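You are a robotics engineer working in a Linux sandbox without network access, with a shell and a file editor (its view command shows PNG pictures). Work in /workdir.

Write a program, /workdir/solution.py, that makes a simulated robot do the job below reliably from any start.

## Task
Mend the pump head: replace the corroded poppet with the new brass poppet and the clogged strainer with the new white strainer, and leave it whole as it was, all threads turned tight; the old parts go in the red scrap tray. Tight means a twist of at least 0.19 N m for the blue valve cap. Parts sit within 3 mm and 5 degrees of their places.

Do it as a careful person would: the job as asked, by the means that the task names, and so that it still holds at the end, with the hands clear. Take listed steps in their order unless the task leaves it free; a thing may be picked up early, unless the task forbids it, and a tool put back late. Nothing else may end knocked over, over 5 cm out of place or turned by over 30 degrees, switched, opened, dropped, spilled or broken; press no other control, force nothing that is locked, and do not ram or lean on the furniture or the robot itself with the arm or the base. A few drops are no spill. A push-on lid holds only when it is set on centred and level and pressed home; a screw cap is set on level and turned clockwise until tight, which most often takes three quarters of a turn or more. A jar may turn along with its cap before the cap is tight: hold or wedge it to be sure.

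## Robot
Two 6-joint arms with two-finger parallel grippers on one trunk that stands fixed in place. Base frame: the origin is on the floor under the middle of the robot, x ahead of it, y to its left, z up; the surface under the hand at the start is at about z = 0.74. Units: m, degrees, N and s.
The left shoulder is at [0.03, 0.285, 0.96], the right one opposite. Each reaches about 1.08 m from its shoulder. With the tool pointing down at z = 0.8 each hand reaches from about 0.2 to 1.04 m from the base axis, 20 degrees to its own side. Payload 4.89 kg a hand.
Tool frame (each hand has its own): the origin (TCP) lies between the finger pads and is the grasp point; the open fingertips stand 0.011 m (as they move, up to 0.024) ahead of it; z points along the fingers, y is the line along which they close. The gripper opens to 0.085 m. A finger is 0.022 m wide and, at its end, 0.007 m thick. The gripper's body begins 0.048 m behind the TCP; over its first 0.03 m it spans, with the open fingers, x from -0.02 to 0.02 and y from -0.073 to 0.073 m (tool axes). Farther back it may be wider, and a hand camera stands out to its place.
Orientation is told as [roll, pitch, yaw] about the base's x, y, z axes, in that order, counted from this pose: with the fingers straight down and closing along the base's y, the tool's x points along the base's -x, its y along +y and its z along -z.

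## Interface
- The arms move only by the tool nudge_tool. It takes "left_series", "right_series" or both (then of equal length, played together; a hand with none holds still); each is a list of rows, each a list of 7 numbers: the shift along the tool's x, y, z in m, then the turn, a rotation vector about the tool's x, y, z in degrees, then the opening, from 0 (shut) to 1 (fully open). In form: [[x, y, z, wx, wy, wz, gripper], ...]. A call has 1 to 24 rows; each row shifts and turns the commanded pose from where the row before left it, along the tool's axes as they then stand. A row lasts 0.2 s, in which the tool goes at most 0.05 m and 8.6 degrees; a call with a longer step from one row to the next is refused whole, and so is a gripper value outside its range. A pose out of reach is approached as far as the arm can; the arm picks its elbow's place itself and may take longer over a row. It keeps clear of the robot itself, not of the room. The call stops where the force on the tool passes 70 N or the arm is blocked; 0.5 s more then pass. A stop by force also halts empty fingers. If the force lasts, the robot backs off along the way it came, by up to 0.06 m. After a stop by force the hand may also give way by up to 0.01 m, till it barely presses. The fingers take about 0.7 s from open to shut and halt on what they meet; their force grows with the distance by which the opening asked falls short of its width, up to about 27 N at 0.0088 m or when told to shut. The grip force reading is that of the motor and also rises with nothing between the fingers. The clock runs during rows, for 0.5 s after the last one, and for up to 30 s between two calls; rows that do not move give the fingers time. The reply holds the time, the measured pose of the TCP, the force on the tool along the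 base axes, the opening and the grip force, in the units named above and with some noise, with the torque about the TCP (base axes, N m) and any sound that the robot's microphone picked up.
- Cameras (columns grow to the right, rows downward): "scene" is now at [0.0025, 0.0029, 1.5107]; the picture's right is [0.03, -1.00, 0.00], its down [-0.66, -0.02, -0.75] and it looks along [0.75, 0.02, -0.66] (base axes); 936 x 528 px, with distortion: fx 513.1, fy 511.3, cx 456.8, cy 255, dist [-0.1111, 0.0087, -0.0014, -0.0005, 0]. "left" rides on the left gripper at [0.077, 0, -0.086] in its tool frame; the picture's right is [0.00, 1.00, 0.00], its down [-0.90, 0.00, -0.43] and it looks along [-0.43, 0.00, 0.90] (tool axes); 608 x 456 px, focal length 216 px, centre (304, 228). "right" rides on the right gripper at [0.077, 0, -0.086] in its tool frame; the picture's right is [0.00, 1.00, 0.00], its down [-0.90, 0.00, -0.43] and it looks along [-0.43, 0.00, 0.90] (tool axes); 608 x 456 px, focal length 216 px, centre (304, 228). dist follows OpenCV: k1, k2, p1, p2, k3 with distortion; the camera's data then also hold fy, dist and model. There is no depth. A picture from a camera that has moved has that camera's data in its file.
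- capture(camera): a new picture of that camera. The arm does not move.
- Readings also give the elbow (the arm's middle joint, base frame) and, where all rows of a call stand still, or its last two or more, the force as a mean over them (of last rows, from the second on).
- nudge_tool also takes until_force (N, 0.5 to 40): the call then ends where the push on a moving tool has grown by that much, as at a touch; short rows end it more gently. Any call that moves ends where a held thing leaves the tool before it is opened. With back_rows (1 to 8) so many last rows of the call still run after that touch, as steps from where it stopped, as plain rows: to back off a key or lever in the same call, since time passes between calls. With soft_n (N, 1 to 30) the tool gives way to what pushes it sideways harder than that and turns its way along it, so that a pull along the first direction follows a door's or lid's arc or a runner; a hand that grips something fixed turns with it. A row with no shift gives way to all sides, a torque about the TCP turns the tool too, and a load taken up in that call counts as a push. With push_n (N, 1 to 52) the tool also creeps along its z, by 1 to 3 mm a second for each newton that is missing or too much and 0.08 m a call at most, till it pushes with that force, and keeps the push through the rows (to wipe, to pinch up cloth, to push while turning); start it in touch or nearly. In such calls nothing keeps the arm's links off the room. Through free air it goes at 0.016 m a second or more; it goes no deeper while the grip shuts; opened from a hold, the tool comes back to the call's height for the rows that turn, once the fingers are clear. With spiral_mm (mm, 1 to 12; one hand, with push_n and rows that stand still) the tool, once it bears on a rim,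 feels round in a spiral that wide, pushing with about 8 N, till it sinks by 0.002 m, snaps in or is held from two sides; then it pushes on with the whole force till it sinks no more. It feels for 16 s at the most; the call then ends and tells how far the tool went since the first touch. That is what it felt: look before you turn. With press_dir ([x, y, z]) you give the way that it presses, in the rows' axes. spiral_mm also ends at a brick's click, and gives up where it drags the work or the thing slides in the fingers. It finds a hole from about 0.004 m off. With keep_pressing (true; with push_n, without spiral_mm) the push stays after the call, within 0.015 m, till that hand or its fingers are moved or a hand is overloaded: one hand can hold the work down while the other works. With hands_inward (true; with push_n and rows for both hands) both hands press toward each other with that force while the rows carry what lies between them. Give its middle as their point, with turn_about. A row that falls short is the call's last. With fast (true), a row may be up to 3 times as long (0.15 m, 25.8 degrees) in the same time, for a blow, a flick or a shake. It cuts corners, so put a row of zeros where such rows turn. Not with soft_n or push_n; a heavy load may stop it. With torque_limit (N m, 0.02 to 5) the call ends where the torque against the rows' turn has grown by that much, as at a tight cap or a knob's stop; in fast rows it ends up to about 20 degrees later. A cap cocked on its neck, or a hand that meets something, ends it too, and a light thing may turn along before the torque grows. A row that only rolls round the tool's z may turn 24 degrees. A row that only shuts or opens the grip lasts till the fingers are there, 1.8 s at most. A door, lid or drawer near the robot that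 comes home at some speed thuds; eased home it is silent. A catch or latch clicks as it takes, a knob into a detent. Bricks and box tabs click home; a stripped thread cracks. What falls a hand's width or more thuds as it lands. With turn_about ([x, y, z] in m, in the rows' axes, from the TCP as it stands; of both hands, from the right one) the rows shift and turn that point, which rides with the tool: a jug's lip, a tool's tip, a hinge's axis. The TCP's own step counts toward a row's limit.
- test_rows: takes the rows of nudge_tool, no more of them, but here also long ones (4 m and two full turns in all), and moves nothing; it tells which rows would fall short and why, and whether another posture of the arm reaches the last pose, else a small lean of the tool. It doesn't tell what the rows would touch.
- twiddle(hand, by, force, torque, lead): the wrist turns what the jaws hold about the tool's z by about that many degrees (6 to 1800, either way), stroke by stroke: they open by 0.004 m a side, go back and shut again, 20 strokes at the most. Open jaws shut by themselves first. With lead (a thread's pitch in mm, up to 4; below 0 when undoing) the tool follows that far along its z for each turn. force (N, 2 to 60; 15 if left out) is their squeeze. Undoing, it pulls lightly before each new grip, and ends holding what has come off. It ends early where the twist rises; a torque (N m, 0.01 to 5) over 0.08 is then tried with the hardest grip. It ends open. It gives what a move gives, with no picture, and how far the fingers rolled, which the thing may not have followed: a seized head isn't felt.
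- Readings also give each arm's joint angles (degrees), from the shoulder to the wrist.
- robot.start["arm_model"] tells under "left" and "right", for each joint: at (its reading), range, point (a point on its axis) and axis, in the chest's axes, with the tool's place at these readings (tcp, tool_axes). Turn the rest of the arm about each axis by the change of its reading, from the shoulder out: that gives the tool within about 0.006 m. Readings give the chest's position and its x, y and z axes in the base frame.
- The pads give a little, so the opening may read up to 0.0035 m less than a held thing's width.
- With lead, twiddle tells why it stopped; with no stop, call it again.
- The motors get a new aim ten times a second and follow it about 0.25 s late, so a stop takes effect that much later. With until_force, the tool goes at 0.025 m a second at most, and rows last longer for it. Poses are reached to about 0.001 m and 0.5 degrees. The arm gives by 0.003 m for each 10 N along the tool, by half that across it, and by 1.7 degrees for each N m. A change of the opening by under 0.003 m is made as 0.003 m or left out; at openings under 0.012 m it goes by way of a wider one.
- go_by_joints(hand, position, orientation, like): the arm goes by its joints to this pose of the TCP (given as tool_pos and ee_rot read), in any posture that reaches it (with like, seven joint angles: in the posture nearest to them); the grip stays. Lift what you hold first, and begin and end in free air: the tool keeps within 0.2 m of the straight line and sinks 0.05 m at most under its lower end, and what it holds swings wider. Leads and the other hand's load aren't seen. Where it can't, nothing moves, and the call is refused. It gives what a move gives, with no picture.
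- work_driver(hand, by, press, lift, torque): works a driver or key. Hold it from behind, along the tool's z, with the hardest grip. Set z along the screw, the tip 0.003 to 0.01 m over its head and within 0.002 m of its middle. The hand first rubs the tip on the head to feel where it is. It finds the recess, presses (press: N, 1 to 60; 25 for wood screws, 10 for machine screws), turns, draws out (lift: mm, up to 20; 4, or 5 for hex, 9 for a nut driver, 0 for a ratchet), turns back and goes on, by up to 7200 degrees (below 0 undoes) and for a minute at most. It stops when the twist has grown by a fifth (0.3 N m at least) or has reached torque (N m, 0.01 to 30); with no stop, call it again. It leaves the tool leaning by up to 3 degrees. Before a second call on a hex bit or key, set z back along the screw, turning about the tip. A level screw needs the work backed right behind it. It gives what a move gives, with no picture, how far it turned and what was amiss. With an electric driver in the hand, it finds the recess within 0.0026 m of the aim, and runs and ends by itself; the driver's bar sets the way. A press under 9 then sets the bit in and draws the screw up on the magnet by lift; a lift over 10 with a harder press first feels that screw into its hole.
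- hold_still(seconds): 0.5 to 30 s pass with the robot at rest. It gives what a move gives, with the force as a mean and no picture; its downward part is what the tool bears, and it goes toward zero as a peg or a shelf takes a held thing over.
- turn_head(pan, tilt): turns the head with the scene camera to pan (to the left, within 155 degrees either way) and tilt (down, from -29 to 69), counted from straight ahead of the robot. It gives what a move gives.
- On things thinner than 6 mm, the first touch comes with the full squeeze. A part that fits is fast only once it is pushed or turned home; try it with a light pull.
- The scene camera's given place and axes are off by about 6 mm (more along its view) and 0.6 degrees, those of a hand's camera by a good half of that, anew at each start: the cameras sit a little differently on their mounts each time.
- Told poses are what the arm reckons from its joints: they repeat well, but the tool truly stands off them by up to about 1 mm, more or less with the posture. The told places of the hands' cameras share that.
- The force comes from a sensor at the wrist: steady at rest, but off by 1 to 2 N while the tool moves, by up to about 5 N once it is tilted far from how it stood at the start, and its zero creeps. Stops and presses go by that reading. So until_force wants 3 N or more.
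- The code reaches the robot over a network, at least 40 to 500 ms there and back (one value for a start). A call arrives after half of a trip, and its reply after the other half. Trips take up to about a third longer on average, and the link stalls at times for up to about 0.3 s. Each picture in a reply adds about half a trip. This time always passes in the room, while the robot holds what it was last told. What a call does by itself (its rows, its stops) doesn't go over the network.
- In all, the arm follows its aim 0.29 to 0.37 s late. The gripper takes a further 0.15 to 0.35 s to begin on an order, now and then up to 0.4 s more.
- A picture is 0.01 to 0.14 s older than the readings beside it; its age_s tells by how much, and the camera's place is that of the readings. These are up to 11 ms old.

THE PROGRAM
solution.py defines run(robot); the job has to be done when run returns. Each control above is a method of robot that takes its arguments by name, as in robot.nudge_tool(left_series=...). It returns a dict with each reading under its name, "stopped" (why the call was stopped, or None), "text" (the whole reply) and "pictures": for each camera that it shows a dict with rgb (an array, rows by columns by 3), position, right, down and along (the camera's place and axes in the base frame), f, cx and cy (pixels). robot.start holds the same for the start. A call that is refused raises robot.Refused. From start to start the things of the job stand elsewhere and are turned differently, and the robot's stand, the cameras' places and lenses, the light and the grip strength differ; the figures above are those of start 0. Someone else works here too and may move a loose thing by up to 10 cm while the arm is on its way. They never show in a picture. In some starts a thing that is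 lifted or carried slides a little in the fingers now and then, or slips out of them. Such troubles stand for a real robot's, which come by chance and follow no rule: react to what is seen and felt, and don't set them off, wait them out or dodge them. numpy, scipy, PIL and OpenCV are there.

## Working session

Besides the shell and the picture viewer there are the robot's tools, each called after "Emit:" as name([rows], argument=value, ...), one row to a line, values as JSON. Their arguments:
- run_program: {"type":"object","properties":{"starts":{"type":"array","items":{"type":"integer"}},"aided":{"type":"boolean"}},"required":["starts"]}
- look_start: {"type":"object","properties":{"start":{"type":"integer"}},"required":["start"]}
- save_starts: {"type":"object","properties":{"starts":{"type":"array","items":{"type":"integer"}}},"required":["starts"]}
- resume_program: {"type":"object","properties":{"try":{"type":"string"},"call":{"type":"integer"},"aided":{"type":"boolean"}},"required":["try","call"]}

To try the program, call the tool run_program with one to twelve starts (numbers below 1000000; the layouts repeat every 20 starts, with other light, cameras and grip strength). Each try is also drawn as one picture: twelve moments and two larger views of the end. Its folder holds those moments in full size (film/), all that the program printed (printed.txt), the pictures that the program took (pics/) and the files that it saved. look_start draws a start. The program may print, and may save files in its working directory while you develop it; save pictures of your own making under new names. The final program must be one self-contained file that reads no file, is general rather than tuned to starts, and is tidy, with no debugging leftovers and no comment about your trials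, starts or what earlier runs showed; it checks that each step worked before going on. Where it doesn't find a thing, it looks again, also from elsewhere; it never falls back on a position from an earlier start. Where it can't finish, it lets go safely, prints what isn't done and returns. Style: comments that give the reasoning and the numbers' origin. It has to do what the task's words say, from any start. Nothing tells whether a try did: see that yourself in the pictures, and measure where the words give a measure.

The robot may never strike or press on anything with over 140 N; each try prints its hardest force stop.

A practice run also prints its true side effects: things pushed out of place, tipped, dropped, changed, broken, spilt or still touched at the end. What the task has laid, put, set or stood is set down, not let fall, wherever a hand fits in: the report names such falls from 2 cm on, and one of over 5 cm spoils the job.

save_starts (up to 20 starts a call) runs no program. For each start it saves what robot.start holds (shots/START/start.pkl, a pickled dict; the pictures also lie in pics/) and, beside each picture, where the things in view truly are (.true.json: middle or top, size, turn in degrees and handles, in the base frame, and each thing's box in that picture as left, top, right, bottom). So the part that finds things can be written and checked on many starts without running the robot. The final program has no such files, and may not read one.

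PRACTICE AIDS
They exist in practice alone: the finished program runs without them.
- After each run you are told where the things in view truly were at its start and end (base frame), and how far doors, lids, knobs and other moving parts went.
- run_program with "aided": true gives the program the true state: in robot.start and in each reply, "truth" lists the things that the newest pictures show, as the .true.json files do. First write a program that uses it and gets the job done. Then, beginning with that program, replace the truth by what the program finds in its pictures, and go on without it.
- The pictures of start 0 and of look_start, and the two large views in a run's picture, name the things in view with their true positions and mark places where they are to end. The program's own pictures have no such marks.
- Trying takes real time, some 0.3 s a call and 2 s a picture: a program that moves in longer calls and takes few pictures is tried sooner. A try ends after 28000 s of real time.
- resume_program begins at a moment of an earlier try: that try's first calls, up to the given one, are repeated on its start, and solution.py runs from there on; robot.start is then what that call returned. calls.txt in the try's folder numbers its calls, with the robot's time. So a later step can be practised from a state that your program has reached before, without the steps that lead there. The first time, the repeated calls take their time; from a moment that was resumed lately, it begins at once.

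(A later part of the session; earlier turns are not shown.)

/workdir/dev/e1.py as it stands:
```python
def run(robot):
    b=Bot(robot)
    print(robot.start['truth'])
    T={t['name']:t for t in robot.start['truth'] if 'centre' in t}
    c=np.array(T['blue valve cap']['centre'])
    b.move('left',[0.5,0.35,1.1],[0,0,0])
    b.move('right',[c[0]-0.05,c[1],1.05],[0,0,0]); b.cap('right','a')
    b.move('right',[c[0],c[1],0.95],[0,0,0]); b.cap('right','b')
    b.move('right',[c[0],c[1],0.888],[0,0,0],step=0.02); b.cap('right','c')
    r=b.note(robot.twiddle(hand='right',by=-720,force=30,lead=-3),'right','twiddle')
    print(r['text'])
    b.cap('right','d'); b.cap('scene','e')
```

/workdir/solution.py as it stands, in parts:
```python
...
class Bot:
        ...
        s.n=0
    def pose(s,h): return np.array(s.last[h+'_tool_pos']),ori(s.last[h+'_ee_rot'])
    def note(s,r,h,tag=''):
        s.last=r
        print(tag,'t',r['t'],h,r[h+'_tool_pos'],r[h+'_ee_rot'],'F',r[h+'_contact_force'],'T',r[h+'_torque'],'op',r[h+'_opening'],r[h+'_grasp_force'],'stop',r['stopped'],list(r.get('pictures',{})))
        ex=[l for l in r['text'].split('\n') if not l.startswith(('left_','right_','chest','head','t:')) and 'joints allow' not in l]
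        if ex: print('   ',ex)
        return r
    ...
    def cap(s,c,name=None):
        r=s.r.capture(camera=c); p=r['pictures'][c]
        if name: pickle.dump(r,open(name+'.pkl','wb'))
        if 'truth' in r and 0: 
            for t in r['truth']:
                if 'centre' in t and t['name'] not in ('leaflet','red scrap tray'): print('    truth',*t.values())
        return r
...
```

View /tmp/b.png

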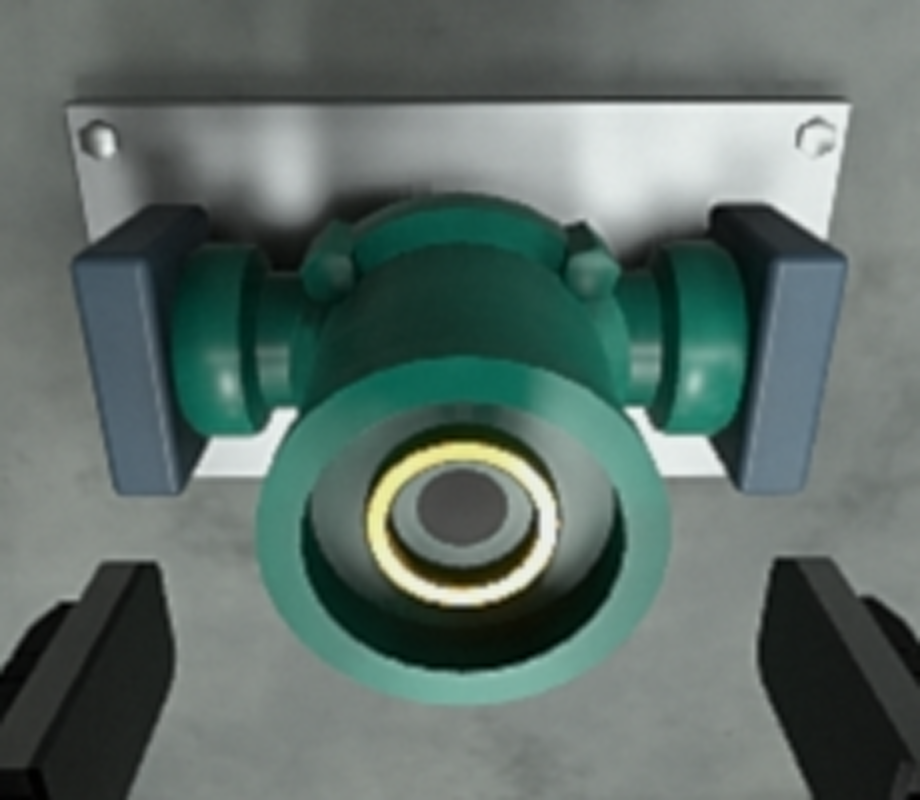

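```bash
cd /workdir; cat > dev/proto.py <<'EOF'
import numpy as np, cv2, pickle, time
from scipy.spatial.transform import Rotation as Rot
BENCH=0.74; UP=np.array([0,0,1.]); FULL=0.085
DOWN=np.diag([-1.,1,-1])
def tool_axes(yaw=0.,lean=0.): return Rot.from_euler('yz',[-lean,yaw],degrees=True).as_matrix()@DOWN
def ori(rpy): return Rot.from_euler('xyz',rpy,degrees=True).as_matrix()@DOWN
class Lost(Exception): pass
class Part:
    def __init__(s,name,radius,height,width,hold,seat):
        s.name,s.radius,s.height,s.width,s.hold,s.seat=name,radius,height,width,hold,seat
        s.foot=None; s.in_pump=False
LOG=[]
class Arm:
    def __init__(s,robot,name):
        s.robot,s.name=robot,name; s.reply=robot.start
        s.pos,s.rot=s.measured(); s.gap=FULL; s.load=None
        s.base=np.array(robot.start['arm_model'][name]['point'][0])+robot.start['chest position']
        s.side=1 if name=='left' else -1
    def read(s,k): return s.reply[s.name+'_'+k]
    def measured(s): return np.array(s.read('tool_pos')),ori(s.read('ee_rot'))
    def spare(s,pos,rot):
        w=pos-0.242*rot[:,2]-s.base; r=np.hypot(w[0],w[1])
        a=np.arctan2(w[1],w[0])+s.side*np.arcsin(min(1,0.134/r))
        out=np.array([np.cos(a),np.sin(a),0]); n=np.cross(UP,out)
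        ax=np.cross(rot[:,2],n); ax/=np.linalg.norm(ax)
        w1=w-0.1*ax
        return 0.817-np.hypot(w1@out,w1[2])
    def go(s,way,step=0.04,rest=0,**kw):
        poses=[(s.pos,s.rot)]
        for p,R in way:
            p0,R0=poses[-1]; rv=Rot.from_matrix(R0.T@R).as_rotvec()
            n=max(1,int(np.ceil(max(np.linalg.norm(p-p0)/step,np.degrees(np.linalg.norm(rv))/8))))
            poses+=[(p0+(p-p0)*i/n,R0@Rot.from_rotvec(rv*i/n).as_matrix()) for i in range(1,n+1)]
        poses+=poses[-1:]*rest
        return s.play(poses,**kw)
    def play(s,poses,**kw):
        for i in range(0,len(poses)-1,24):
            part=poses[i:i+25]
            rows=[[*map(float,Ra.T@(pb-pa)),*map(float,Rot.from_matrix(Ra.T@Rb).as_rotvec(degrees=True)),s.gap/FULL] for (pa,Ra),(pb,Rb) in zip(part,part[1:])]
            s.reply=s.robot.nudge_tool(**{s.name+'_series':rows},**kw)
            s.pos,s.rot=part[-1]
            ex=[l for l in s.reply['text'].split('\n') if not l.startswith(('left_','right_','chest','head','t:')) and 'joints allow' not in l]
            LOG.append(dict(kind='move',hand=s.name,cmd=(s.pos,s.rot),kw=kw,reply={k:v for k,v in s.reply.items() if k not in('pictures','text')},ex=ex))
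            print(f"  {s.reply['t']:.1f} {s.name} cmd {np.round(s.pos,4)} got {s.read('tool_pos')} {s.read('ee_rot')} F {s.read('contact_force')} Tz {s.read('torque')[2]} op {s.read('opening')} {s.read('grasp_force')}",[e[:110] for e in ex] or '')
            short='out of reach' in s.reply['text']
            if s.reply['stopped'] or short:
                s.pos,s.rot=s.measured()
            if s.load and abs(s.read('opening')-s.load.width)>0.004:
                raise Lost
            if s.reply['stopped'] or short: return False
        return True
    def settle(s,pos):
        for i in range(3):
            err=pos-s.measured()[0]; err[np.abs(err)<0.00055]=0
            if not err.any(): break
            s.go([(s.pos+err,s.rot)],rest=1)
    def grip(s,gap):
        s.gap=max(0.,min(FULL,gap)); s.play([(s.pos,s.rot)]*2)
    def turn(s,deg,rise=0.,step=22,**kw):
        n=int(np.ceil(abs(deg)/step))
        return s.play([(s.pos+UP*rise*i/n,s.rot@Rot.from_euler('z',deg*i/n,degrees=True).as_matrix()) for i in range(n+1)],**kw)
    def yaw(s): return np.degrees(np.arctan2(-s.rot[0,1],s.rot[1,1]))
    def balls(s,gap,load=None):
        g=gap/2
        b=[(0,0,-0.075,0.03),(0,0,-0.11,0.042),(0,0,-0.15,0.042),(0,0,-0.2,0.05),(0,0,-0.25,0.06),(0.077,0,-0.095,0.03)]
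        for k in(-1,1): b+=[(0,k*(g+0.002),0.012,0.012),(0,k*(g+0.01),-0.015,0.017),(0,k*(g+0.06)/2,-0.04,0.02),(0,k*0.053,-0.065,0.022)]
        if load: b+=[(0,0,load.hold-load.radius*0.6,load.radius*1.15)]
        return np.array(b)
class Job:
    def __init__(s,robot):
        s.robot=robot; s.arms=[Arm(robot,'left'),Arm(robot,'right')]; s.T={}
        s.cap=Part('blue valve cap',0.029,0.049,0.0575,0.036,0.862)
        s.olds=Part('clogged strainer',0.02,0.047,0.04,0.040,0.852); s.news=Part('white strainer',0.02,0.047,0.04,0.040,0.852)
        s.spring=Part('valve spring',0.0097,0.032,0.019,0.031,0.862)
        s.oldp=Part('corroded poppet',0.0115,0.04,0.012,0.040,0.852); s.newp=Part('brass poppet',0.0115,0.04,0.012,0.040,0.852)
        s.parts=[s.cap,s.olds,s.news,s.spring,s.oldp,s.newp]
        s.truth(robot.start)
    def truth(s,r):
        for t in r['truth']:
            if 'top' in t: s.tray=np.array(t['top'])
            else:
                o=s.T.get(t['name']); s.T[t['name']]=t
    def shot(s,cam,tag,part=None):
        r=s.robot.capture(camera=cam); s.truth(r)
        arm=[a for a in s.arms if a.name==cam]
        p=dict(r['pictures'][cam]); p['rgb']=cv2.imencode('.png',p['rgb'][:,:,::-1])[1].tobytes()
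        LOG.append(dict(kind='shot',cam=cam,tag=tag,part=part and part.name,pic=p,truth=r['truth'],pose=arm[0].measured() if arm else None,opening=arm[0].read('opening') if arm else None))
        if part:
            t=s.T.get(part.name); vis=any(x['name']==part.name for x in r['truth'])
            rel=np.round((arm[0].measured()[1].T@(np.array(t['centre'])-arm[0].measured()[0]))*1000,1) if arm and t else None
            print('SHOT',cam,tag,part.name,'vis',vis,t and (t['centre'],'tilt',t['tilt'],'yaw',t['yaw']),'rel',rel)
    def obstacles(s,skip=None):
        x,y=s.pump
        top=max([0.862]+[p.seat+p.height for p in s.parts if p.in_pump and p is not skip])
        ob=[(x,y,0,0,0.032,top),(x,y,0,0,0.043,0.815),(x,y,0.033,0.092,0,0.815),(x,y,0.058,0.102,0,0.752),(*s.tray[:2],0.06,0.085,0,0.775)]
        ob+=[(*p.foot[:2],0,0,p.radius,p.foot[2]+p.height) for p in s.parts if p is not skip and p.foot is not None and not p.in_pump]
        return np.array(ob)
    def room(s,balls,pos,rot,ob):
        c=pos+balls[:,:3]@rot.T
        d=np.maximum(np.abs(c[:,None,:2]-ob[:,:2])-ob[:,2:4],0)
        side=np.maximum(np.linalg.norm(d,axis=2)-ob[:,4],0)
        return (np.hypot(side,np.maximum(c[:,2:]-ob[:,5],0))-balls[:,3:]).min()
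    def travel(s,arm,pos,rot,gap=None):
        if gap is not None: arm.gap=gap
        ob=s.obstacles(arm.load); balls=arm.balls(arm.gap,arm.load)
        rv=Rot.from_matrix(arm.rot.T@rot).as_rotvec()
        n=max(1,int(np.ceil(max(np.linalg.norm(pos-arm.pos)/0.03,np.degrees(np.linalg.norm(rv))/7.5))))
        P=[arm.pos+(pos-arm.pos)*i/n for i in range(n+1)]; Rs=[arm.rot@Rot.from_rotvec(rv*i/n).as_matrix() for i in range(n+1)]
        need=[]
        for p,R in zip(P,Rs):
            z=p[2]
            while s.room(balls,np.array([p[0],p[1],z]),R,ob)<0.012: z+=0.004
            need.append(z if z>p[2] else 0)
        way=[(np.array([*P[i][:2],max(P[i][2],*need[max(0,i-1):i+2])]),Rs[i]) for i in range(n+1)]
        way=[w for w in way if np.linalg.norm(w[0]-arm.pos)>1e-6 or w is way[-1]]
        if np.linalg.norm(way[-1][0]-pos)>1e-6: way.append((pos,rot))
        return arm.go(way,step=0.045,rest=1)
    def use(s,arm):
        for a in s.arms:
            if a is not arm: s.park(a)
    def park(s,a):
        home=np.array([0.5,a.side*0.42,1.0])
        if np.linalg.norm(a.pos-home)>0.01: s.travel(a,home,tool_axes())
    def grasps(s,part,foot,arms,skip_tray=False):
        ob=s.obstacles(part); out=[]
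        if skip_tray: ob=np.delete(ob,4,0)
        for arm in arms:
            balls=arm.balls(min(FULL,part.width+0.024))
            for lean in (0,8,14,20,26):
                for yaw in range(-90,91,15):
                    R=tool_axes(yaw,lean); p=foot+UP*part.hold
                    if min(arm.spare(p,R),arm.spare(p+UP*0.07,R))<0.003: continue
                    room=s.room(balls,p,R,ob)
                    if room<0.003: continue
                    out.append((lean*2+abs(yaw)*0.1+max(0,0.02-room)*1500,arm,yaw,lean))
        return sorted(out,key=lambda g:g[0])
    def spot(s,part,arm,lean,other,near):
        best=None; ob=s.obstacles(part)
        for x in np.arange(-0.17,0.05,0.02)+s.pump[0]:
            for y in np.arange(-0.4,0.41,0.02)+s.pump[1]:
                p=np.array([x,y,BENCH+part.hold])
                if min(a.spare(p+UP*0.08,R) for a,R in((arm,tool_axes(0,lean)),(other,tool_axes())))<0.01: continue
                free=s.room(np.array([[0,0,0,part.radius]]),np.array([x,y,BENCH]),np.eye(3),ob)
                room=s.room(arm.balls(FULL),p,tool_axes(0,lean),ob)
                if free<0.04 or room<0.015: continue
                cost=np.hypot(x-near[0],y-near[1])-2*min(free,0.07)+0.5*max(0,s.pump[0]-0.1-x)
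                if best is None or cost<best[0]: best=(cost,np.array([x,y,BENCH]))
        return best[1]
    def where(s,part):
        t=s.T[part.name]
        if t['tilt']>5: raise RuntimeError(f'{part.name} is tilted {t}')
        return np.array([*t['centre'][:2],t['foot_top_z'][0]])
    def pick(s,part,arm,R):
        s.use(arm); gap=min(FULL,part.width+0.024)
        if part.in_pump:
            p=np.array([*s.pump,part.seat+part.hold])
            s.travel(arm,p+UP*0.04,R,gap); arm.settle(p+UP*0.04); s.shot(arm.name,'hover_pump',part)
        else:
            for i in range(3):
                p=part.foot+UP*part.hold
                s.travel(arm,p+UP*0.06,R,gap); s.shot(arm.name,'hover',part)
                f=s.where(part); d=np.linalg.norm(f-part.foot); part.foot=f
                if d>0.01: print('MOVED',part.name,d); return False
                break
            p=part.foot+UP*part.hold
            arm.go([(p+UP*0.04,R)],rest=1); arm.settle(p+UP*0.04)
        arm.go([(arm.pos-UP*0.04,R)],step=0.01,rest=1,until_force=6); s.shot(arm.name,'around',part)
        if not part.in_pump:
            f=s.where(part); d=np.linalg.norm(f-part.foot); part.foot=f
            if d>0.005:
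                print('MOVED LATE',part.name,d); arm.go([(arm.pos+UP*0.06,R)]); return False
        arm.grip(part.width-0.009 if part.width>0.02 else 0); s.shot(arm.name,'gripped',part)
        if abs(arm.read('opening')-part.width)>0.004:
            print('MISSED',part.name); arm.grip(gap); arm.go([(arm.pos+UP*0.06,R)]); return False
        s.lift(part,arm); return True
    def lift(s,part,arm):
        arm.load=part; was=part.in_pump; part.in_pump=False
        up=s.obstacles(part)[0,5]+0.012+part.hold-arm.pos[2] if was else 0.05
        part.foot=None
        arm.go([(arm.pos+UP*up,arm.rot)],step=0.015,rest=1); s.shot(arm.name,'lifted',part)
    def put(s,part,arm,foot,R,pump=False):
        p=foot+UP*part.hold
        up=s.obstacles(part)[0,5]+0.012-foot[2] if pump else 0.05
        s.travel(arm,p+UP*up,R)
        if pump: arm.settle(p+UP*up)
        s.shot(arm.name,'over_pump' if pump else 'over',part)
        if not pump and up>0.02: arm.go([(p+UP*0.02,R)],step=0.015,until_force=5)
        arm.go([(np.array([*arm.pos[:2],p[2]-0.01]),R)],step=0.003,until_force=4)
        print('TOUCH',part.name,round(arm.measured()[0][2]-p[2],4)); s.shot(arm.name,'down',part)
        if part is s.cap and pump: part.in_pump=True; return
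        arm.load=None; arm.grip(min(FULL,part.width+0.024)); 
        arm.go([(arm.pos+UP*0.05,arm.rot)],step=0.02,rest=1); s.shot(arm.name,'left_pump' if pump else 'left',part)
        part.in_pump=pump; part.foot=s.where(part)
    def carry(s,part,goal,held=False):
        A=s.main; B=[a for a in s.arms if a is not A][0]
        for attempt in range(7):
            print('CARRY',part.name,goal,attempt)
            arm=A
            try:
                if not part.in_pump and not held:
                    s.shot('scene','survey',part); part.foot=s.where(part)
                src=np.array([*s.pump,0]) if part.in_pump or held else part.foot
                tray=s.tray+[0,-0.035 if part is s.olds else 0.03,0]
                last=A if goal!='tray' else s.arms[1]
                if part.in_pump or held: arm,yaw,lean=A,0,0
                else:
                    g=s.grasps(part,part.foot,s.arms)
                    good=[x for x in g if x[1] is last and x[3]==0]
                    _,arm,yaw,lean=(good or g)[0]
                print('GRASP',arm.name,yaw,lean)
                if held: held=False; s.lift(part,arm)
                elif not s.pick(part,arm,tool_axes(yaw,lean)): continue
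                if arm is not last or lean or goal=='bench':
                    s.put(part,arm,s.spot(part,arm,lean,last,(s.tray if goal=='tray' else s.pump)),tool_axes(0,lean))
                    if goal=='bench': return
                elif goal=='tray':
                    s.put(part,arm,tray,tool_axes()); return
                else:
                    s.put(part,arm,np.array([*s.pump,part.seat]),tool_axes(),True); return
            except Lost:
                print('LOST',part.name,arm.reply['text']); arm.load=None; part.foot=None
                s.shot(arm.name,'lost',part); s.robot.hold_still(seconds=2); s.shot(arm.name,'lost',part)
                arm.grip(FULL); arm.go([(arm.pos+UP*0.05,arm.rot)]); s.shot(arm.name,'lost',part)
                for a in s.arms: s.park(a)
                s.shot('scene','lost',part)
                t=s.T[part.name]
                if np.hypot(*(np.array(t['centre'][:2])-s.pump))<0.005 and t['tilt']<5:
                    part.in_pump=True
                    if goal=='pump': return
        raise RuntimeError('gave up')
    def run(s):
        s.pump=np.array(s.T['blue valve cap']['centre'][:2])
        for a in s.arms: s.tray=np.array([0.87,s.pump[1]-0.27,0.744])
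        for p in(s.cap,s.olds,s.spring,s.oldp): p.in_pump=True
        s.cap.seat=0.856
        for p in(s.news,s.newp): p.foot=s.where(p)
        s.main=A=s.arms[0] if s.pump[1]>0.01 else s.arms[1]
        for a in s.arms: s.park(a)
        s.shot('scene','survey')
        for a in s.arms:
            s.shot(a.name,'home')
        c=np.array([*s.pump,0])
        for d,yaw in(((-0.06,0,1.0),0),((0,0,0.935),0),((0,0,0.935),75),((0,0,0.935),150),((0,0,0.935),-75),((0,0,0.935),-140)):
            if abs(A.yaw()-yaw)>100: A.turn(A.yaw())
            s.travel(A,c+d,tool_axes(yaw)); s.shot(A.name,'calib',s.cap)
        start=-140 
        A.settle(c+[0,0,0.935]); A.go([(A.pos+UP*(0.892-0.935),A.rot)],step=0.01,until_force=6)
        for k in range(4):
            A.grip(0); A.turn(-290,0.002*290/360 if k<3 else 0.001,torque_limit=1.5); s.shot(A.name,'unscrew',s.cap)
            if k<3: A.grip(0.075); A.turn(290)
        s.cap.seat=0.862
        A.grip(0.075); A.turn(150); A.go([(np.array([*A.pos[:2],0.898]),A.rot)],rest=1); s.shot(A.name,'around',s.cap); A.grip(0); s.shot(A.name,'gripped',s.cap)
        s.carry(s.cap,'bench',True)
        s.carry(s.olds,'tray'); s.carry(s.spring,'bench'); s.carry(s.oldp,'tray')
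        s.use(A); s.travel(A,c+[0,0,0.9],tool_axes(),FULL); s.shot(A.name,'empty')
        s.carry(s.newp,'pump'); s.carry(s.spring,'pump'); s.carry(s.news,'pump'); s.carry(s.cap,'pump')
        A.load=None; total=0
        A.grip(0.075); s.shot(A.name,'cap_on',s.cap); A.turn(-150+A.yaw())
        for k in range(6):
            y0=A.yaw(); A.grip(0)
            ok=A.turn(290,-0.002*290/360,step=12,torque_limit=0.12); d=(y0-A.yaw())%360; total+=d; print('TURNED',d,total); s.shot(A.name,'screw',s.cap)
            if not ok: break
            A.grip(0.075); A.turn(-290)
        for k in range(8):
            A.play([(A.pos,A.rot)]*4)
            if abs(A.read('torque')[2])>0.3: break
            A.turn(1)
        A.grip(FULL); A.go([(A.pos+UP*0.05,A.rot)]); A.turn(A.yaw()); s.shot(A.name,'done',s.cap)
        for a in s.arms: s.park(a)
        s.shot('scene','end'); print('DONE')
def run(robot):
    j=Job(robot)
    try: j.run()
    except RuntimeError as e: print('FAILED',e)
    finally:
        print('leaflet',j.T.get('leaflet')); pickle.dump(LOG,open('log.pkl','wb'))
EOF
cp dev/proto.py solution.py; python3 - <<'EOF'
import sys,pickle; sys.path.insert(0,'dev')
from proto import *
class R: start=pickle.load(open('shots/0/start.pkl','rb'))
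a=Arm(R,'right'); print(a.spare(np.array([0.8585,0,0.9205]),tool_axes()), a.spare(np.array([0.84,0,0.8934]),tool_axes()),0.817-np.sqrt(.425**2+.392**2+2*.425*.392*np.cos(np.radians(26.2))))
a=Arm(R,'left'); print(a.spare(np.array([0.8585,0,0.9205]),tool_axes()), [a.spare(np.array([0.967,0.096,0.78]),tool_axes(-15,l)) for l in (0,10,20)], tool_axes(0,20))
EOF
```

```text
-0.0006607866386817429 0.021742286348031437 0.02122648399466931
-0.0006607866386817429 [np.float64(-0.039006700382965165), np.float64(0.0030009635596291995), np.float64(0.040471280028745116)] [[-0.93969262  0.          0.34202014]
 [ 0.          1.          0.        ]
 [-0.34202014  0.         -0.93969262]]
```

Emit:
run_program(starts=[1,6,9], aided=true)

```text
start 1: the program ran to its end; ended at 426 s after 276 calls; force stops 0; side effects: none; picture: runs/008_start1/film.png
truly, at the start (base frame, m): brass poppet middle [0.873, 0.259, 0.76], turned 50.0 degrees; white strainer middle [0.766, 0.254, 0.763], turned -147.0 degrees; blue valve cap middle [0.84, 0.1, 0.881], turned -90.0 degrees; red scrap tray top [0.87, -0.17, 0.744], turned -90.0 degrees
truly, at the end (base frame, m): blue valve cap middle [0.84, 0.1, 0.881], turned -3.0 degrees; corroded poppet middle [0.871, -0.14, 0.764], turned -100.0 degrees; clogged strainer middle [0.87, -0.205, 0.767], turned -90.0 degrees; red scrap tray top [0.87, -0.17, 0.744], turned -90.0 degrees
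19 op 0.058 21.5 
  402.6 left cmd [0.8401 0.0998 0.8901] got [0.8401, 0.0999, 0.8901] [-0.1, -0.2, -46.6] F [-0.1, -0.8, -0.1] Tz 0.22 op 0.058 22.2 
  404.0 left cmd [0.8401 0.0998 0.8901] got [0.8401, 0.0999, 0.8901] [0.0, -0.3, -46.7] F [-0.2, -0.7, -0.1] Tz 0.22 op 0.058 21.3 
  405.0 left cmd [0.8401 0.0998 0.8901] got [0.8401, 0.0999, 0.8901] [0.0, -0.3, -47.5] F [0.1, -0.4, -0.1] Tz 0.22 op 0.058 21.4 
  406.4 left cmd [0.8401 0.0998 0.8901] got [0.8401, 0.0999, 0.8901] [0.0, -0.3, -47.5] F [-0.1, -0.7, 0.1] Tz 0.2 op 0.058 21.6 
  407.4 left cmd [0.8401 0.0998 0.8901] got [0.8401, 0.0999, 0.8901] [-0.1, -0.3, -48.6] F [0.1, -0.1, 0.4] Tz 0.25 op 0.058 21.7 
  408.8 left cmd [0.8401 0.0998 0.8901] got [0.8401, 0.0999, 0.8901] [0.0, -0.3, -48.6] F [0.1, -0.1, 0.3] Tz 0.22 op 0.058 21.4 
  409.8 left cmd [0.8401 0.0998 0.8901] got [0.8401, 0.0999, 0.8901] [0.0, -0.3, -49.7] F [-0.2, -0.5, 0.1] Tz 0.24 op 0.058 21.9 
  411.1 left cmd [0.8401 0.0998 0.8901] got [0.8401, 0.0999, 0.8901] [0.0, -0.3, -49.7] F [-0.1, -0.4, 0.3] Tz 0.21 op 0.0576 21.7 
  412.1 left cmd [0.8401 0.0998 0.8901] got [0.8401, 0.0999, 0.8901] [0.0, -0.3, -50.6] F [0.1, -0.5, -0.1] Tz 0.26 op 0.0576 21.6 
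  413.5 left cmd [0.8401 0.0998 0.8901] got [0.8401, 0.0999, 0.8901] [-0.1, -0.3, -50.7] F [-0.2, -0.2, 0.1] Tz 0.22 op 0.0576 21.5 
  414.5 left cmd [0.8401 0.0998 0.8901] got [0.8401, 0.0999, 0.8901] [-0.1, -0.3, -51.6] F [-0.4, -0.7, 0.1] Tz 0.25 op 0.0576 21.7 
  415.9 left cmd [0.8401 0.0998 0.8901] got [0.84, 0.0999, 0.8901] [-0.1, -0.4, -51.7] F [-0.1, -0.7, -0.3] Tz 0.25 op 0.0576 21.5 
  416.9 left cmd [0.8401 0.0998 0.8901] got [0.84, 0.0999, 0.8901] [-0.1, -0.4, -52.5] F [-0.2, -0.5, -0.2] Tz 0.29 op 0.0576 21.9 
  418.4 left cmd [0.8401 0.0998 0.8901] got [0.84, 0.0999, 0.8901] [-0.1, -0.4, -53.1] F [0.0, -0.5, 0.1] Tz -0.02 op 0.0851 0.1 
  419.6 left cmd [0.8401 0.0998 0.9401] got [0.8401, 0.0997, 0.9404] [0.0, -0.4, -53.1] F [-0.4, -0.3, -0.9] Tz -0.02 op 0.0851 0.2 
  421.0 left cmd [0.8401 0.0998 0.9401] got [0.84, 0.0997, 0.9408] [-0.1, -0.1, 0.5] F [-0.4, -0.9, -0.2] Tz 0.0 op 0.0851 0.0 
SHOT left done blue valve cap vis True ([0.84, 0.1, 0.881], 'tilt', 0, 'yaw', -3.0) rel [ 0.1  0.4 59.8]
  425.7 left cmd [0.5  0.42 1.  ] got [0.4963, 0.4171, 0.9996] [-0.2, -0.1, 0.3] F [-0.1, -0.7, 0.0] Tz 0.0 op 0.0851 0.0 
DONE
leaflet {'name': 'leaflet', 'centre': [1.139, 0.149, 0.873], 'size': [0.42, 0.193, 0.265], 'yaw': -104.0, 'tilt': 0, 'foot_top_z': [0.74, 1.005]}

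start 6: the program ran to its end; ended at 364 s after 249 calls; force stops 0; side effects: none; picture: runs/008_start6/film.png
truly, at the start (base frame, m): brass poppet middle [0.731, 0.139, 0.76], turned -141.0 degrees; white strainer middle [0.919, -0.102, 0.763], turned -41.0 degrees; blue valve cap middle [0.84, 0.0, 0.881], turned -90.0 degrees; red scrap tray top [0.87, -0.27, 0.744], turned -90.0 degrees
truly, at the end (base frame, m): brass poppet middle [0.84, 0.0, 0.872], turned -136.0 degrees; blue valve cap middle [0.84, 0.0, 0.881], turned -1.0 degrees; corroded poppet middle [0.87, -0.24, 0.764], turned -90.0 degrees; clogged strainer middle [0.869, -0.304, 0.767], turned -90.0 degrees; red scrap tray top [0.87, -0.27, 0.744], turned -90.0 degrees
] got [0.8406, -0.001, 0.8904] [0.2, 0.1, -45.1] F [-0.4, -0.5, -0.4] Tz 0.22 op 0.0576 42.3 
  341.9 right cmd [ 0.8407 -0.001   0.8904] got [0.8406, -0.001, 0.8904] [0.2, 0.1, -45.1] F [-0.5, -0.6, 0.1] Tz 0.2 op 0.0576 42.2 
  342.9 right cmd [ 0.8407 -0.001   0.8904] got [0.8406, -0.001, 0.8903] [0.2, 0.1, -45.8] F [-0.2, -0.6, 0.2] Tz 0.23 op 0.0576 42.3 
  344.2 right cmd [ 0.8407 -0.001   0.8904] got [0.8406, -0.001, 0.8903] [0.2, 0.1, -45.8] F [-0.2, -0.6, 0.0] Tz 0.2 op 0.0576 42.4 
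  345.2 right cmd [ 0.8407 -0.001   0.8904] got [0.8406, -0.001, 0.8903] [0.3, 0.1, -47.0] F [-0.2, -1.0, 0.2] Tz 0.24 op 0.0576 42.1 
  346.6 right cmd [ 0.8407 -0.001   0.8904] got [0.8406, -0.001, 0.8903] [0.3, 0.1, -47.0] F [-0.5, -0.9, 0.1] Tz 0.24 op 0.0576 41.9 
  347.6 right cmd [ 0.8407 -0.001   0.8904] got [0.8406, -0.001, 0.8903] [0.3, 0.0, -47.9] F [-0.1, -0.5, 0.2] Tz 0.24 op 0.0576 42.7 
  348.9 right cmd [ 0.8407 -0.001   0.8904] got [0.8406, -0.001, 0.8903] [0.3, 0.0, -48.0] F [-0.3, -0.5, 0.3] Tz 0.24 op 0.0576 42.1 
  349.9 right cmd [ 0.8407 -0.001   0.8904] got [0.8406, -0.001, 0.8903] [0.3, 0.0, -48.9] F [0.2, -0.3, -0.1] Tz 0.26 op 0.0576 42.4 
  351.3 right cmd [ 0.8407 -0.001   0.8904] got [0.8405, -0.001, 0.8903] [0.3, 0.0, -48.9] F [-0.1, -0.6, 0.1] Tz 0.24 op 0.0576 42.2 
  352.3 right cmd [ 0.8407 -0.001   0.8904] got [0.8406, -0.001, 0.8903] [0.3, 0.0, -49.9] F [-2.8, -1.6, -0.3] Tz 0.29 op 0.0576 41.6 
  353.7 right cmd [ 0.8407 -0.001   0.8904] got [0.8406, -0.001, 0.8903] [0.3, 0.1, -50.0] F [-3.2, -2.0, -0.1] Tz 0.21 op 0.0576 42.1 
  354.6 right cmd [ 0.8407 -0.001   0.8904] got [0.8405, -0.001, 0.8903] [0.3, 0.1, -50.5] F [-1.0, -0.7, -0.1] Tz 0.29 op 0.0576 42.2 
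  356.1 right cmd [ 0.8407 -0.001   0.8904] got [0.8405, -0.001, 0.8902] [0.3, 0.1, -51.5] F [-0.3, -0.1, 0.0] Tz 0.01 op 0.0852 0.1 
  357.2 right cmd [ 0.8407 -0.001   0.9404] got [0.8407, -0.0011, 0.9397] [0.3, 0.1, -51.5] F [-0.7, -0.7, -0.5] Tz -0.02 op 0.0852 0.0 
  358.6 right cmd [ 0.8407 -0.001   0.9404] got [0.841, -0.001, 0.9402] [0.4, 0.0, 1.2] F [-0.2, -0.5, -0.3] Tz 0.01 op 0.0852 0.0 
SHOT right done blue valve cap vis True ([0.84, 0.0, 0.881], 'tilt', 0, 'yaw', -1.0) rel [ 1.   0.6 59.2]
  363.8 right cmd [ 0.5  -0.42  1.  ] got [0.5076, -0.4259, 1.0001] [0.1, -0.1, 1.1] F [0.2, 0.1, 0.3] Tz 0.0 op 0.0852 0.0 
DONE
leaflet {'name': 'leaflet', 'centre': [1.123, -0.072, 0.873], 'size': [0.42, 0.193, 0.265], 'yaw': -74.0, 'tilt': 0, 'foot_top_z': [0.74, 1.005]}

start 9: the program ran to its end; ended at 431 s after 247 calls; force stops 0; side effects: none; picture: runs/008_start9/film.png
truly, at the start (base frame, m): brass poppet middle [0.744, 0.143, 0.76], turned 54.0 degrees; white strainer middle [0.967, 0.096, 0.763], turned -10.0 degrees; blue valve cap middle [0.84, -0.05, 0.881], turned -90.0 degrees; red scrap tray top [0.87, -0.32, 0.744], turned -90.0 degrees
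truly, at the end (base frame, m): white strainer middle [0.84, -0.05, 0.875], turned -38.0 degrees; blue valve cap middle [0.84, -0.05, 0.881], turned -1.0 degrees; corroded poppet middle [0.87, -0.289, 0.764], turned -90.0 degrees; clogged strainer middle [0.871, -0.354, 0.767], turned -90.0 degrees; red scrap tray top [0.87, -0.32, 0.744], turned -90.0 degrees
] [0.2, -0.1, -45.5] F [-0.3, 0.6, -0.4] Tz 0.19 op 0.0575 25.3 
  405.6 right cmd [ 0.8409 -0.0505  0.8899] got [0.8409, -0.0505, 0.8899] [0.2, -0.1, -45.5] F [-0.5, 0.6, -0.5] Tz 0.18 op 0.0575 25.1 
  406.7 right cmd [ 0.8409 -0.0505  0.8899] got [0.8409, -0.0506, 0.8899] [0.2, -0.1, -46.1] F [-0.2, 0.1, -0.3] Tz 0.21 op 0.0575 25.8 
  408.2 right cmd [ 0.8409 -0.0505  0.8899] got [0.8409, -0.0505, 0.8899] [0.2, -0.1, -46.2] F [-0.3, 0.5, -0.1] Tz 0.2 op 0.0575 25.7 
  409.3 right cmd [ 0.8409 -0.0505  0.8899] got [0.8409, -0.0506, 0.8899] [0.2, -0.1, -47.5] F [-0.2, 0.3, 0.1] Tz 0.23 op 0.0575 25.1 
  410.8 right cmd [ 0.8409 -0.0505  0.8899] got [0.8409, -0.0506, 0.8899] [0.3, -0.1, -47.5] F [-0.1, 0.1, -0.2] Tz 0.21 op 0.0575 26.3 
  411.9 right cmd [ 0.8409 -0.0505  0.8899] got [0.8409, -0.0506, 0.8899] [0.3, -0.1, -48.1] F [0.1, 0.3, -0.1] Tz 0.24 op 0.0575 25.5 
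  413.5 right cmd [ 0.8409 -0.0505  0.8899] got [0.8409, -0.0506, 0.8899] [0.3, -0.1, -48.1] F [0.0, 0.1, 0.0] Tz 0.22 op 0.0575 25.0 
  414.7 right cmd [ 0.8409 -0.0505  0.8899] got [0.8409, -0.0506, 0.8898] [0.3, -0.1, -49.2] F [-0.2, -0.3, -0.3] Tz 0.24 op 0.0575 25.5 
  416.2 right cmd [ 0.8409 -0.0505  0.8899] got [0.8409, -0.0506, 0.8898] [0.3, -0.1, -49.2] F [-0.3, -0.4, -0.2] Tz 0.24 op 0.0575 25.7 
  417.5 right cmd [ 0.8409 -0.0505  0.8899] got [0.8409, -0.0506, 0.8898] [0.3, -0.1, -50.3] F [0.1, -0.4, -0.8] Tz 0.22 op 0.0575 25.6 
  419.1 right cmd [ 0.8409 -0.0505  0.8899] got [0.8409, -0.0506, 0.8898] [0.3, -0.1, -50.3] F [-0.1, -0.9, -0.5] Tz 0.2 op 0.0575 25.4 
  420.2 right cmd [ 0.8409 -0.0505  0.8899] got [0.8409, -0.0506, 0.8898] [0.3, -0.1, -51.0] F [0.0, -0.7, -0.6] Tz 0.27 op 0.0575 25.5 
  421.9 right cmd [ 0.8409 -0.0505  0.8899] got [0.8408, -0.0505, 0.8898] [0.3, -0.1, -51.6] F [0.2, -0.1, -0.1] Tz -0.02 op 0.0848 0.1 
  423.2 right cmd [ 0.8409 -0.0505  0.9399] got [0.841, -0.0502, 0.9398] [0.4, -0.1, -51.6] F [0.5, 0.4, -0.5] Tz -0.02 op 0.0848 0.0 
  424.9 right cmd [ 0.8409 -0.0505  0.9399] got [0.8408, -0.0501, 0.9401] [0.3, -0.3, 0.5] F [0.4, 0.6, -0.1] Tz -0.02 op 0.0848 0.0 
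SHOT right done blue valve cap vis True ([0.84, -0.05, 0.881], 'tilt', 0, 'yaw', -1.0) rel [ 1.1 -0.2 59.1]
  430.1 right cmd [ 0.5  -0.42  1.  ] got [0.5028, -0.4217, 0.9996] [0.2, -0.3, 0.3] F [-0.4, 0.6, -0.6] Tz -0.02 op 0.0848 0.0 
DONE
leaflet {'name': 'leaflet', 'centre': [1.146, -0.132, 0.873], 'size': [0.42, 0.193, 0.265], 'yaw': -77.0, 'tilt': 0, 'foot_top_z': [0.74, 1.005]}
```

```bash
cd /workdir; for s in 1 6 9; do echo == $s; grep -E "^(CARRY|GRASP|TOUCH|MOVED|MISSED|LOST|FAILED|TURNED)" runs/008_start$s/printed.txt | tr '\n' ';' | cut -c1-1500; echo; done; grep -B12 -A6 -m1 "SHOT left unscrew" runs/008_start1/printed.txt | cut -c1-170;  grep -B22 -A4 "TURNED" runs/008_start1/printed.txt | tail -24 | cut -c1-170; grep -h -o "\[['\"].*" runs/008_start*/printed.txt | cut -c1-70 | sed 's/row [0-9]*/row N/' | sort | uniq -c
```

```text
== 1
CARRY blue valve cap bench 0;GRASP left 0 0;TOUCH blue valve cap -0.0002;CARRY clogged strainer tray 0;GRASP left 0 0;TOUCH clogged strainer -0.0001;CARRY clogged strainer tray 1;GRASP right 0 0;TOUCH clogged strainer 0.0004;CARRY valve spring bench 0;GRASP left 0 0;TOUCH valve spring 0.0001;CARRY corroded poppet tray 0;GRASP left 0 0;TOUCH corroded poppet 0.0002;CARRY corroded poppet tray 1;GRASP right 0 0;MOVED LATE corroded poppet 0.07200694410957871;CARRY corroded poppet tray 2;GRASP right 0 0;TOUCH corroded poppet 0.0002;CARRY brass poppet pump 0;GRASP left 45 0;TOUCH brass poppet 0.0003;CARRY valve spring pump 0;GRASP left 0 0;TOUCH valve spring 0.0001;CARRY white strainer pump 0;GRASP left -15 0;TOUCH white strainer 0.0002;CARRY blue valve cap pump 0;GRASP left 0 0;TOUCH blue valve cap 0.0003;TURNED 289.99991924210775 289.99991924210775;TURNED 289.9999192421077 579.9998384842154;TURNED 289.99991924210775 869.9997577263232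;TURNED 195.50031127797564 1065.500069004299;

== 6
CARRY blue valve cap bench 0;GRASP right 0 0;TOUCH blue valve cap -0.0007;CARRY clogged strainer tray 0;GRASP right 0 0;TOUCH clogged strainer 0.0008;CARRY valve spring bench 0;GRASP right 0 0;TOUCH valve spring 0.0002;CARRY corroded poppet tray 0;GRASP right 0 0;TOUCH corroded poppet 0.0;CARRY brass poppet pump 0;GRASP right 0 0;TOUCH brass poppet 0.0035;CARRY valve spring pump 0;GRASP right 0 0;MOVED LATE valve spring 0.08271033792700887;CARRY valve spring pump 1;GRASP right -45 0;TOUCH valve spring -0.0002;CARRY white strainer pump 0;GRASP right -15 8;TOUCH white strainer 0.0004;CARRY white strainer pump 1;GRASP right 0 0;TOUCH white strainer 0.0;CARRY blue valve cap pump 0;GRASP right 0 0;TOUCH blue valve cap 0.0003;TURNED 290.00018403402976 290.00018403402976;TURNED 290.0001840340298 580.0003680680595;TURNED 290.0001840340298 870.0005521020894;TURNED 194.30037440322704 1064.3009265053165;

== 9
CARRY blue valve cap bench 0;GRASP right 0 0;TOUCH blue valve cap -0.0005;CARRY clogged strainer tray 0;GRASP right 0 0;TOUCH clogged strainer -0.0005;CARRY valve spring bench 0;GRASP right 0 0;TOUCH valve spring 0.0006;CARRY corroded poppet tray 0;GRASP right 0 0;TOUCH corroded poppet -0.0001;CARRY brass poppet pump 0;GRASP right 0 0;TOUCH brass poppet 0.0001;CARRY valve spring pump 0;GRASP right 0 0;TOUCH valve spring -0.0002;CARRY white strainer pump 0;GRASP left 0 14;MOVED white strainer 0.06923149572268385;CARRY white strainer pump 1;GRASP left 30 0;TOUCH white strainer 0.0006;CARRY white strainer pump 2;GRASP right 0 0;TOUCH white strainer 0.0005;CARRY blue valve cap pump 0;GRASP right 0 0;TOUCH blue valve cap 0.0;TURNED 289.9998146820752 289.9998146820752;TURNED 289.9998146820752 579.9996293641505;TURNED 289.9998146820752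 869.9994440462257;TURNED 194.09945030071214 1064.0988943469379;

  16.7 left cmd [0.84  0.1   0.935] got [0.8404, 0.1002, 0.9349] [0.1, -0.1, 75.2] F [-0.1, -0.4, -0.1] Tz 0.0 op 0.0851 0.0 
SHOT left calib blue valve cap vis True ([0.84, 0.1, 0.881], 'tilt', 0, 'yaw', -90.0) rel [ 0.4  0.2 53.9]
  20.4 left cmd [0.84  0.1   0.935] got [0.8403, 0.1001, 0.9349] [0.1, -0.1, 149.9] F [-0.1, 0.0, -0.1] Tz -0.01 op 0.0851 0.0 
SHOT left calib blue valve cap vis True ([0.84, 0.1, 0.881], 'tilt', 0, 'yaw', -90.0) rel [-0.1  0.1 53.9]
  22.9 left cmd [0.84  0.1   0.935] got [0.8402, 0.0999, 0.9353] [0.0, -0.1, -0.3] F [0.1, 0.0, 0.0] Tz -0.03 op 0.0851 0.0 
  26.5 left cmd [0.84  0.1   0.935] got [0.8402, 0.0998, 0.9351] [-0.1, -0.2, -74.9] F [-0.1, -0.2, 0.4] Tz -0.02 op 0.0851 0.0 
SHOT left calib blue valve cap vis True ([0.84, 0.1, 0.881], 'tilt', 0, 'yaw', -90.0) rel [ 0.4 -0.  54.1]
  30.1 left cmd [0.84  0.1   0.935] got [0.8402, 0.1001, 0.9347] [0.1, -0.1, -139.9] F [-0.1, -0.4, -0.1] Tz -0.03 op 0.0851 0.1 
SHOT left calib blue valve cap vis True ([0.84, 0.1, 0.881], 'tilt', 0, 'yaw', -90.0) rel [-0.1 -0.1 53.7]
  32.8 left cmd [0.84  0.1   0.892] got [0.8402, 0.1, 0.8921] [0.1, -0.1, -139.9] F [0.0, -0.5, 0.6] Tz 0.0 op 0.0851 0.1 
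  35.0 left cmd [0.84  0.1   0.892] got [0.84, 0.1, 0.8922] [0.0, -0.1, -139.9] F [0.0, -0.3, 0.4] Tz -0.02 op 0.0576 22.2 
  38.6 left cmd [0.84   0.1    0.8936] got [0.84, 0.0998, 0.8938] [0.0, -0.1, 149.9] F [0.2, -0.3, 0.4] Tz -0.07 op 0.0576 21.7 
SHOT left unscrew blue valve cap vis True ([0.84, 0.1, 0.882], 'tilt', 0, 'yaw', -160.0) rel [-0.1 -0.2 11.8]
  40.3 left cmd [0.84   0.1    0.8936] got [0.84, 0.0998, 0.8938] [0.0, -0.1, 149.9] F [-0.2, -0.5, 0.0] Tz -0.02 op 0.0752 0.0 
  43.9 left cmd [0.84   0.1    0.8936] got [0.8403, 0.1002, 0.8937] [0.1, -0.1, -140.1] F [0.1, -0.4, 0.2] Tz -0.03 op 0.0752 0.1 
  45.9 left cmd [0.84   0.1    0.8936] got [0.8401, 0.1002, 0.8937] [0.0, -0.1, -140.0] F [0.0, -0.1, -0.2] Tz -0.04 op 0.058 21.5 
  49.5 left cmd [0.84   0.1    0.8952] got [0.8403, 0.0995, 0.8953] [0.1, -0.1, 149.9] F [0.6, -0.1, 0.4] Tz -0.06 op 0.058 21.5 
SHOT left unscrew blue valve cap vis True ([0.84, 0.1, 0.884], 'tilt', 0, 'yaw', 130.0) rel [-0.5 -0.3 11.3]
  51.2 left cmd [0.84   0.1    0.8952] got [0.8403, 0.0999, 0.8943] [0.1, -0.1, 149.9] F [0.2, -0.1, 0.0] Tz -0.01 op 0.0752 0.1 
SHOT left screw blue valve cap vis True ([0.84, 0.1, 0.885], 'tilt', 0, 'yaw', 59.0) rel [ 0.5  0.  11.7]
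  358.3 left cmd [0.8394 0.1    0.8967] got [0.8397, 0.0998, 0.8956] [-0.1, -0.2, -139.9] F [0.5, -0.3, 0.3] Tz 0.0 op 0.0752 0.2 
  361.9 left cmd [0.8394 0.1    0.8967] got [0.8397, 0.0996, 0.8955] [0.0, -0.1, 150.2] F [-0.3, -0.7, 0.0] Tz -0.02 op 0.0752 0.0 
  363.9 left cmd [0.8394 0.1    0.8967] got [0.84, 0.1001, 0.8959] [-0.1, 0.0, 150.1] F [3.8, -0.6, -0.1] Tz -0.02 op 0.058 21.3 
  369.6 left cmd [0.8394 0.1    0.8951] got [0.84, 0.0999, 0.8946] [-0.2, -0.1, -128.3] F [3.6, -0.5, 0.9] Tz 0.04 op 0.058 21.9 
  370.6 left cmd [0.8394 0.1    0.8951] got [0.84, 0.0999, 0.8946] [-0.2, -0.1, -139.9] F [3.8, -0.6, 1.7] Tz 0.02 op 0.058 22.0 
TURNED 289.9999192421077 579.9998384842154
SHOT left screw blue valve cap vis True ([0.84, 0.1, 0.883], 'tilt', 0, 'yaw', 129.0) rel [ 0.1 -0.  11.6]
  372.8 left cmd [0.8394 0.1    0.8951] got [0.84, 0.0999, 0.8946] [-0.2, -0.1, -140.0] F [-0.2, -0.7, 0.4] Tz -0.03 op 0.0752 0.0 
  376.4 left cmd [0.8394 0.1    0.8951] got [0.8393, 0.0998, 0.8935] [0.0, -0.1, 150.1] F [-0.2, -0.8, -0.3] Tz 0.0 op 0.0752 0.2 
  378.6 left cmd [0.8394 0.1    0.8951] got [0.8395, 0.1003, 0.8937] [-0.1, -0.1, 150.0] F [0.1, -0.4, 2.1] Tz -0.01 op 0.058 21.6 
  385.0 left cmd [0.8394 0.1    0.8935] got [0.84, 0.0999, 0.8923] [-0.1, -0.2, -128.3] F [-0.3, -0.2, 2.2] Tz 0.04 op 0.058 21.2 
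  386.0 left cmd [0.8394 0.1    0.8935] got [0.8399, 0.0999, 0.8923] [-0.1, -0.2, -140.2] F [-0.4, -0.7, 2.4] Tz 0.03 op 0.058 22.0 
TURNED 289.99991924210775 869.9997577263232
SHOT left screw blue valve cap vis True ([0.84, 0.1, 0.882], 'tilt', 0, 'yaw', -161.0) rel [ 0.2  0.  10.3]
  387.7 left cmd [0.8394 0.1    0.8935] got [0.8396, 0.0998, 0.8909] [-0.1, -0.2, -140.3] F [-0.5, -0.6, 0.0] Tz -0.02 op 0.0752 0.1 
  391.2 left cmd [0.8394 0.1    0.8935] got [0.8395, 0.0997, 0.8912] [0.0, -0.2, 150.1] F [0.0, -0.8, 0.0] Tz -0.01 op 0.0752 0.1 
  393.3 left cmd [0.8394 0.1    0.8935] got [0.8398, 0.1001, 0.8914] [-0.1, -0.2, 149.9] F [0.2, -0.6, 2.5] Tz 0.0 op 0.058 21.7 
  397.6 left cmd [0.8394 0.1    0.8919] got [0.8401, 0.0998, 0.8901] [-0.1, -0.2, -45.5] F [1.5, -0.3, 1.4] Tz -0.21 op 0.058 21.9 ['stopped in row 19 (left hand): the to
TURNED 195.50031127797564 1065.500069004299
SHOT left screw blue valve cap vis True ([0.84, 0.1, 0.881], 'tilt', 0, 'yaw', 4.0) rel [0.2 0.1 9.1]
  399.3 left cmd [0.8401 0.0998 0.8901] got [0.8401, 0.0998, 0.8901] [0.0, -0.2, -45.3] F [0.1, -0.3, 0.1] Tz -0.17 op 0.058 20.9 
  400.3 left cmd [0.8401 0.0998 0.8901] got [0.8401, 0.0998, 0.8901] [0.0, -0.2, -45.4] F [-0.3, -0.7, 0.0] Tz 0.2 op 0.058 21.1 
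  401.6 left cmd [0.8401 0.0998 0.8901] got [0.8401, 0.0998, 0.8901] [0.0, -0.2, -45.5] F [-0.4, -0.7, 0.0] Tz 0.19 op 0.058 21.5 
      8 ['stopped in row N (left hand): the force on the tool changed by as m
      1 ['stopped in row N (left hand): the force on the tool changed by as mu
      1 ['stopped in row N (left hand): the torque grew by the amount asked; 
     17 ['stopped in row N (right hand): the force on the tool changed by as 
      2 ['stopped in row N (right hand): the force on the tool changed by as m
      2 ['stopped in row N (right hand): the torque grew by the amount asked;
```

```bash
cd /workdir; cat > dev/slides.py <<'EOF'
import sys,re
for f in sys.argv[1:]:
    ref=None
    for l in open(f+'/printed.txt'):
        m=re.match(r"SHOT (\w+) (\w+) (.*) vis (\w+) \((\[.*?\]), 'tilt', (\d+), 'yaw', (\S+)\) rel \[(.*)\]",l)
        if l.startswith(('LOST','MOVED','MISSED','FAILED')): print(f,l.strip()[:100])
        if l.startswith('TOUCH') and abs(float(l.split()[-1]))>0.0012: print(f,l.strip())
        if not m: continue
        rel=[float(x) for x in m[8].split()]
        if m[2]=='gripped': ref=rel
        if m[2] in('lifted','over','over_pump','down','lost') and ref:
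            if max(abs(a-b) for a,b in zip(rel,ref))>1.5 or int(m[6])>1 or m[4]=='False': print(f,l.strip(),'ref',ref)
        if m[2] in ('left','left_pump') and int(m[6])>1: print(f,l.strip())
EOF
python3 dev/slides.py runs/008_start*; grep -B8 -A8 "TOUCH brass" runs/008_start6/printed.txt | cut -c1-170
```

```text
runs/008_start1 MOVED LATE corroded poppet 0.07200694410957871
runs/008_start6 TOUCH brass poppet 0.0035
runs/008_start6 MOVED LATE valve spring 0.08271033792700887
runs/008_start9 MOVED white strainer 0.06923149572268385
SHOT right around brass poppet vis True ([0.731, 0.139, 0.76], 'tilt', 0, 'yaw', -141.0) rel [ 0.5  0.  19.8]
  172.0 right cmd [0.731  0.1383 0.78  ] got [0.7314, 0.1391, 0.7799] [-0.1, -0.1, 0.1] F [0.1, 0.2, 0.2] Tz 0.0 op 0.0116 43.3 
SHOT right gripped brass poppet vis True ([0.73, 0.139, 0.76], 'tilt', 0, 'yaw', -140.0) rel [ 1.4 -0.1 19.9]
  173.9 right cmd [0.731  0.1383 0.83  ] got [0.7311, 0.1389, 0.8303] [-0.1, 0.3, 0.1] F [0.2, -0.1, -0.9] Tz -0.01 op 0.0116 43.2 
SHOT right lifted brass poppet vis True ([0.73, 0.139, 0.81], 'tilt', 0, 'yaw', -140.0) rel [ 1.   0.1 20.3]
  176.9 right cmd [0.84  0.    0.914] got [0.8405, -0.0001, 0.914] [-0.1, 0.3, 0.1] F [0.0, 0.1, -0.7] Tz 0.01 op 0.0116 43.2 
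SHOT right over_pump brass poppet vis True ([0.84, 0.0, 0.894], 'tilt', 0, 'yaw', -140.0) rel [ 0.4  0.1 20. ]
  179.5 right cmd [0.84  0.    0.882] got [0.8405, -0.0002, 0.8955] [-0.1, 0.3, 0.1] F [0.1, -0.5, -0.7] Tz 0.0 op 0.0116 42.3 ['stopped in row 9 (right hand): the force 
TOUCH brass poppet 0.0035
SHOT right down brass poppet vis True ([0.84, 0.0, 0.876], 'tilt', 0, 'yaw', -140.0) rel [ 0.4  0.2 19.5]
  181.2 right cmd [ 8.405e-01 -2.000e-04  8.955e-01] got [0.8405, -0.0002, 0.8958] [-0.1, 0.3, 0.1] F [0.4, -0.4, -0.2] Tz 0.0 op 0.0364 0.0 
  182.8 right cmd [ 8.405e-01 -2.000e-04  9.455e-01] got [0.8399, 0.0001, 0.946] [-0.1, 0.3, 0.1] F [-0.1, -0.1, -0.4] Tz -0.01 op 0.0364 0.0 
SHOT right left_pump brass poppet vis True ([0.84, 0.0, 0.872], 'tilt', 0, 'yaw', -136.0) rel [-0.5  0.  74. ]
CARRY valve spring pump 0
SHOT scene survey valve spring vis True ([0.729, -0.161, 0.756], 'tilt', 0, 'yaw', -90.0) rel None
GRASP right 0 0
  185.7 right cmd [ 0.729 -0.161  0.831] got [0.729, -0.1603, 0.8305] [0.0, -0.2, 0.1] F [0.2, 0.3, -0.4] Tz 0.01 op 0.0432 0.0 
```

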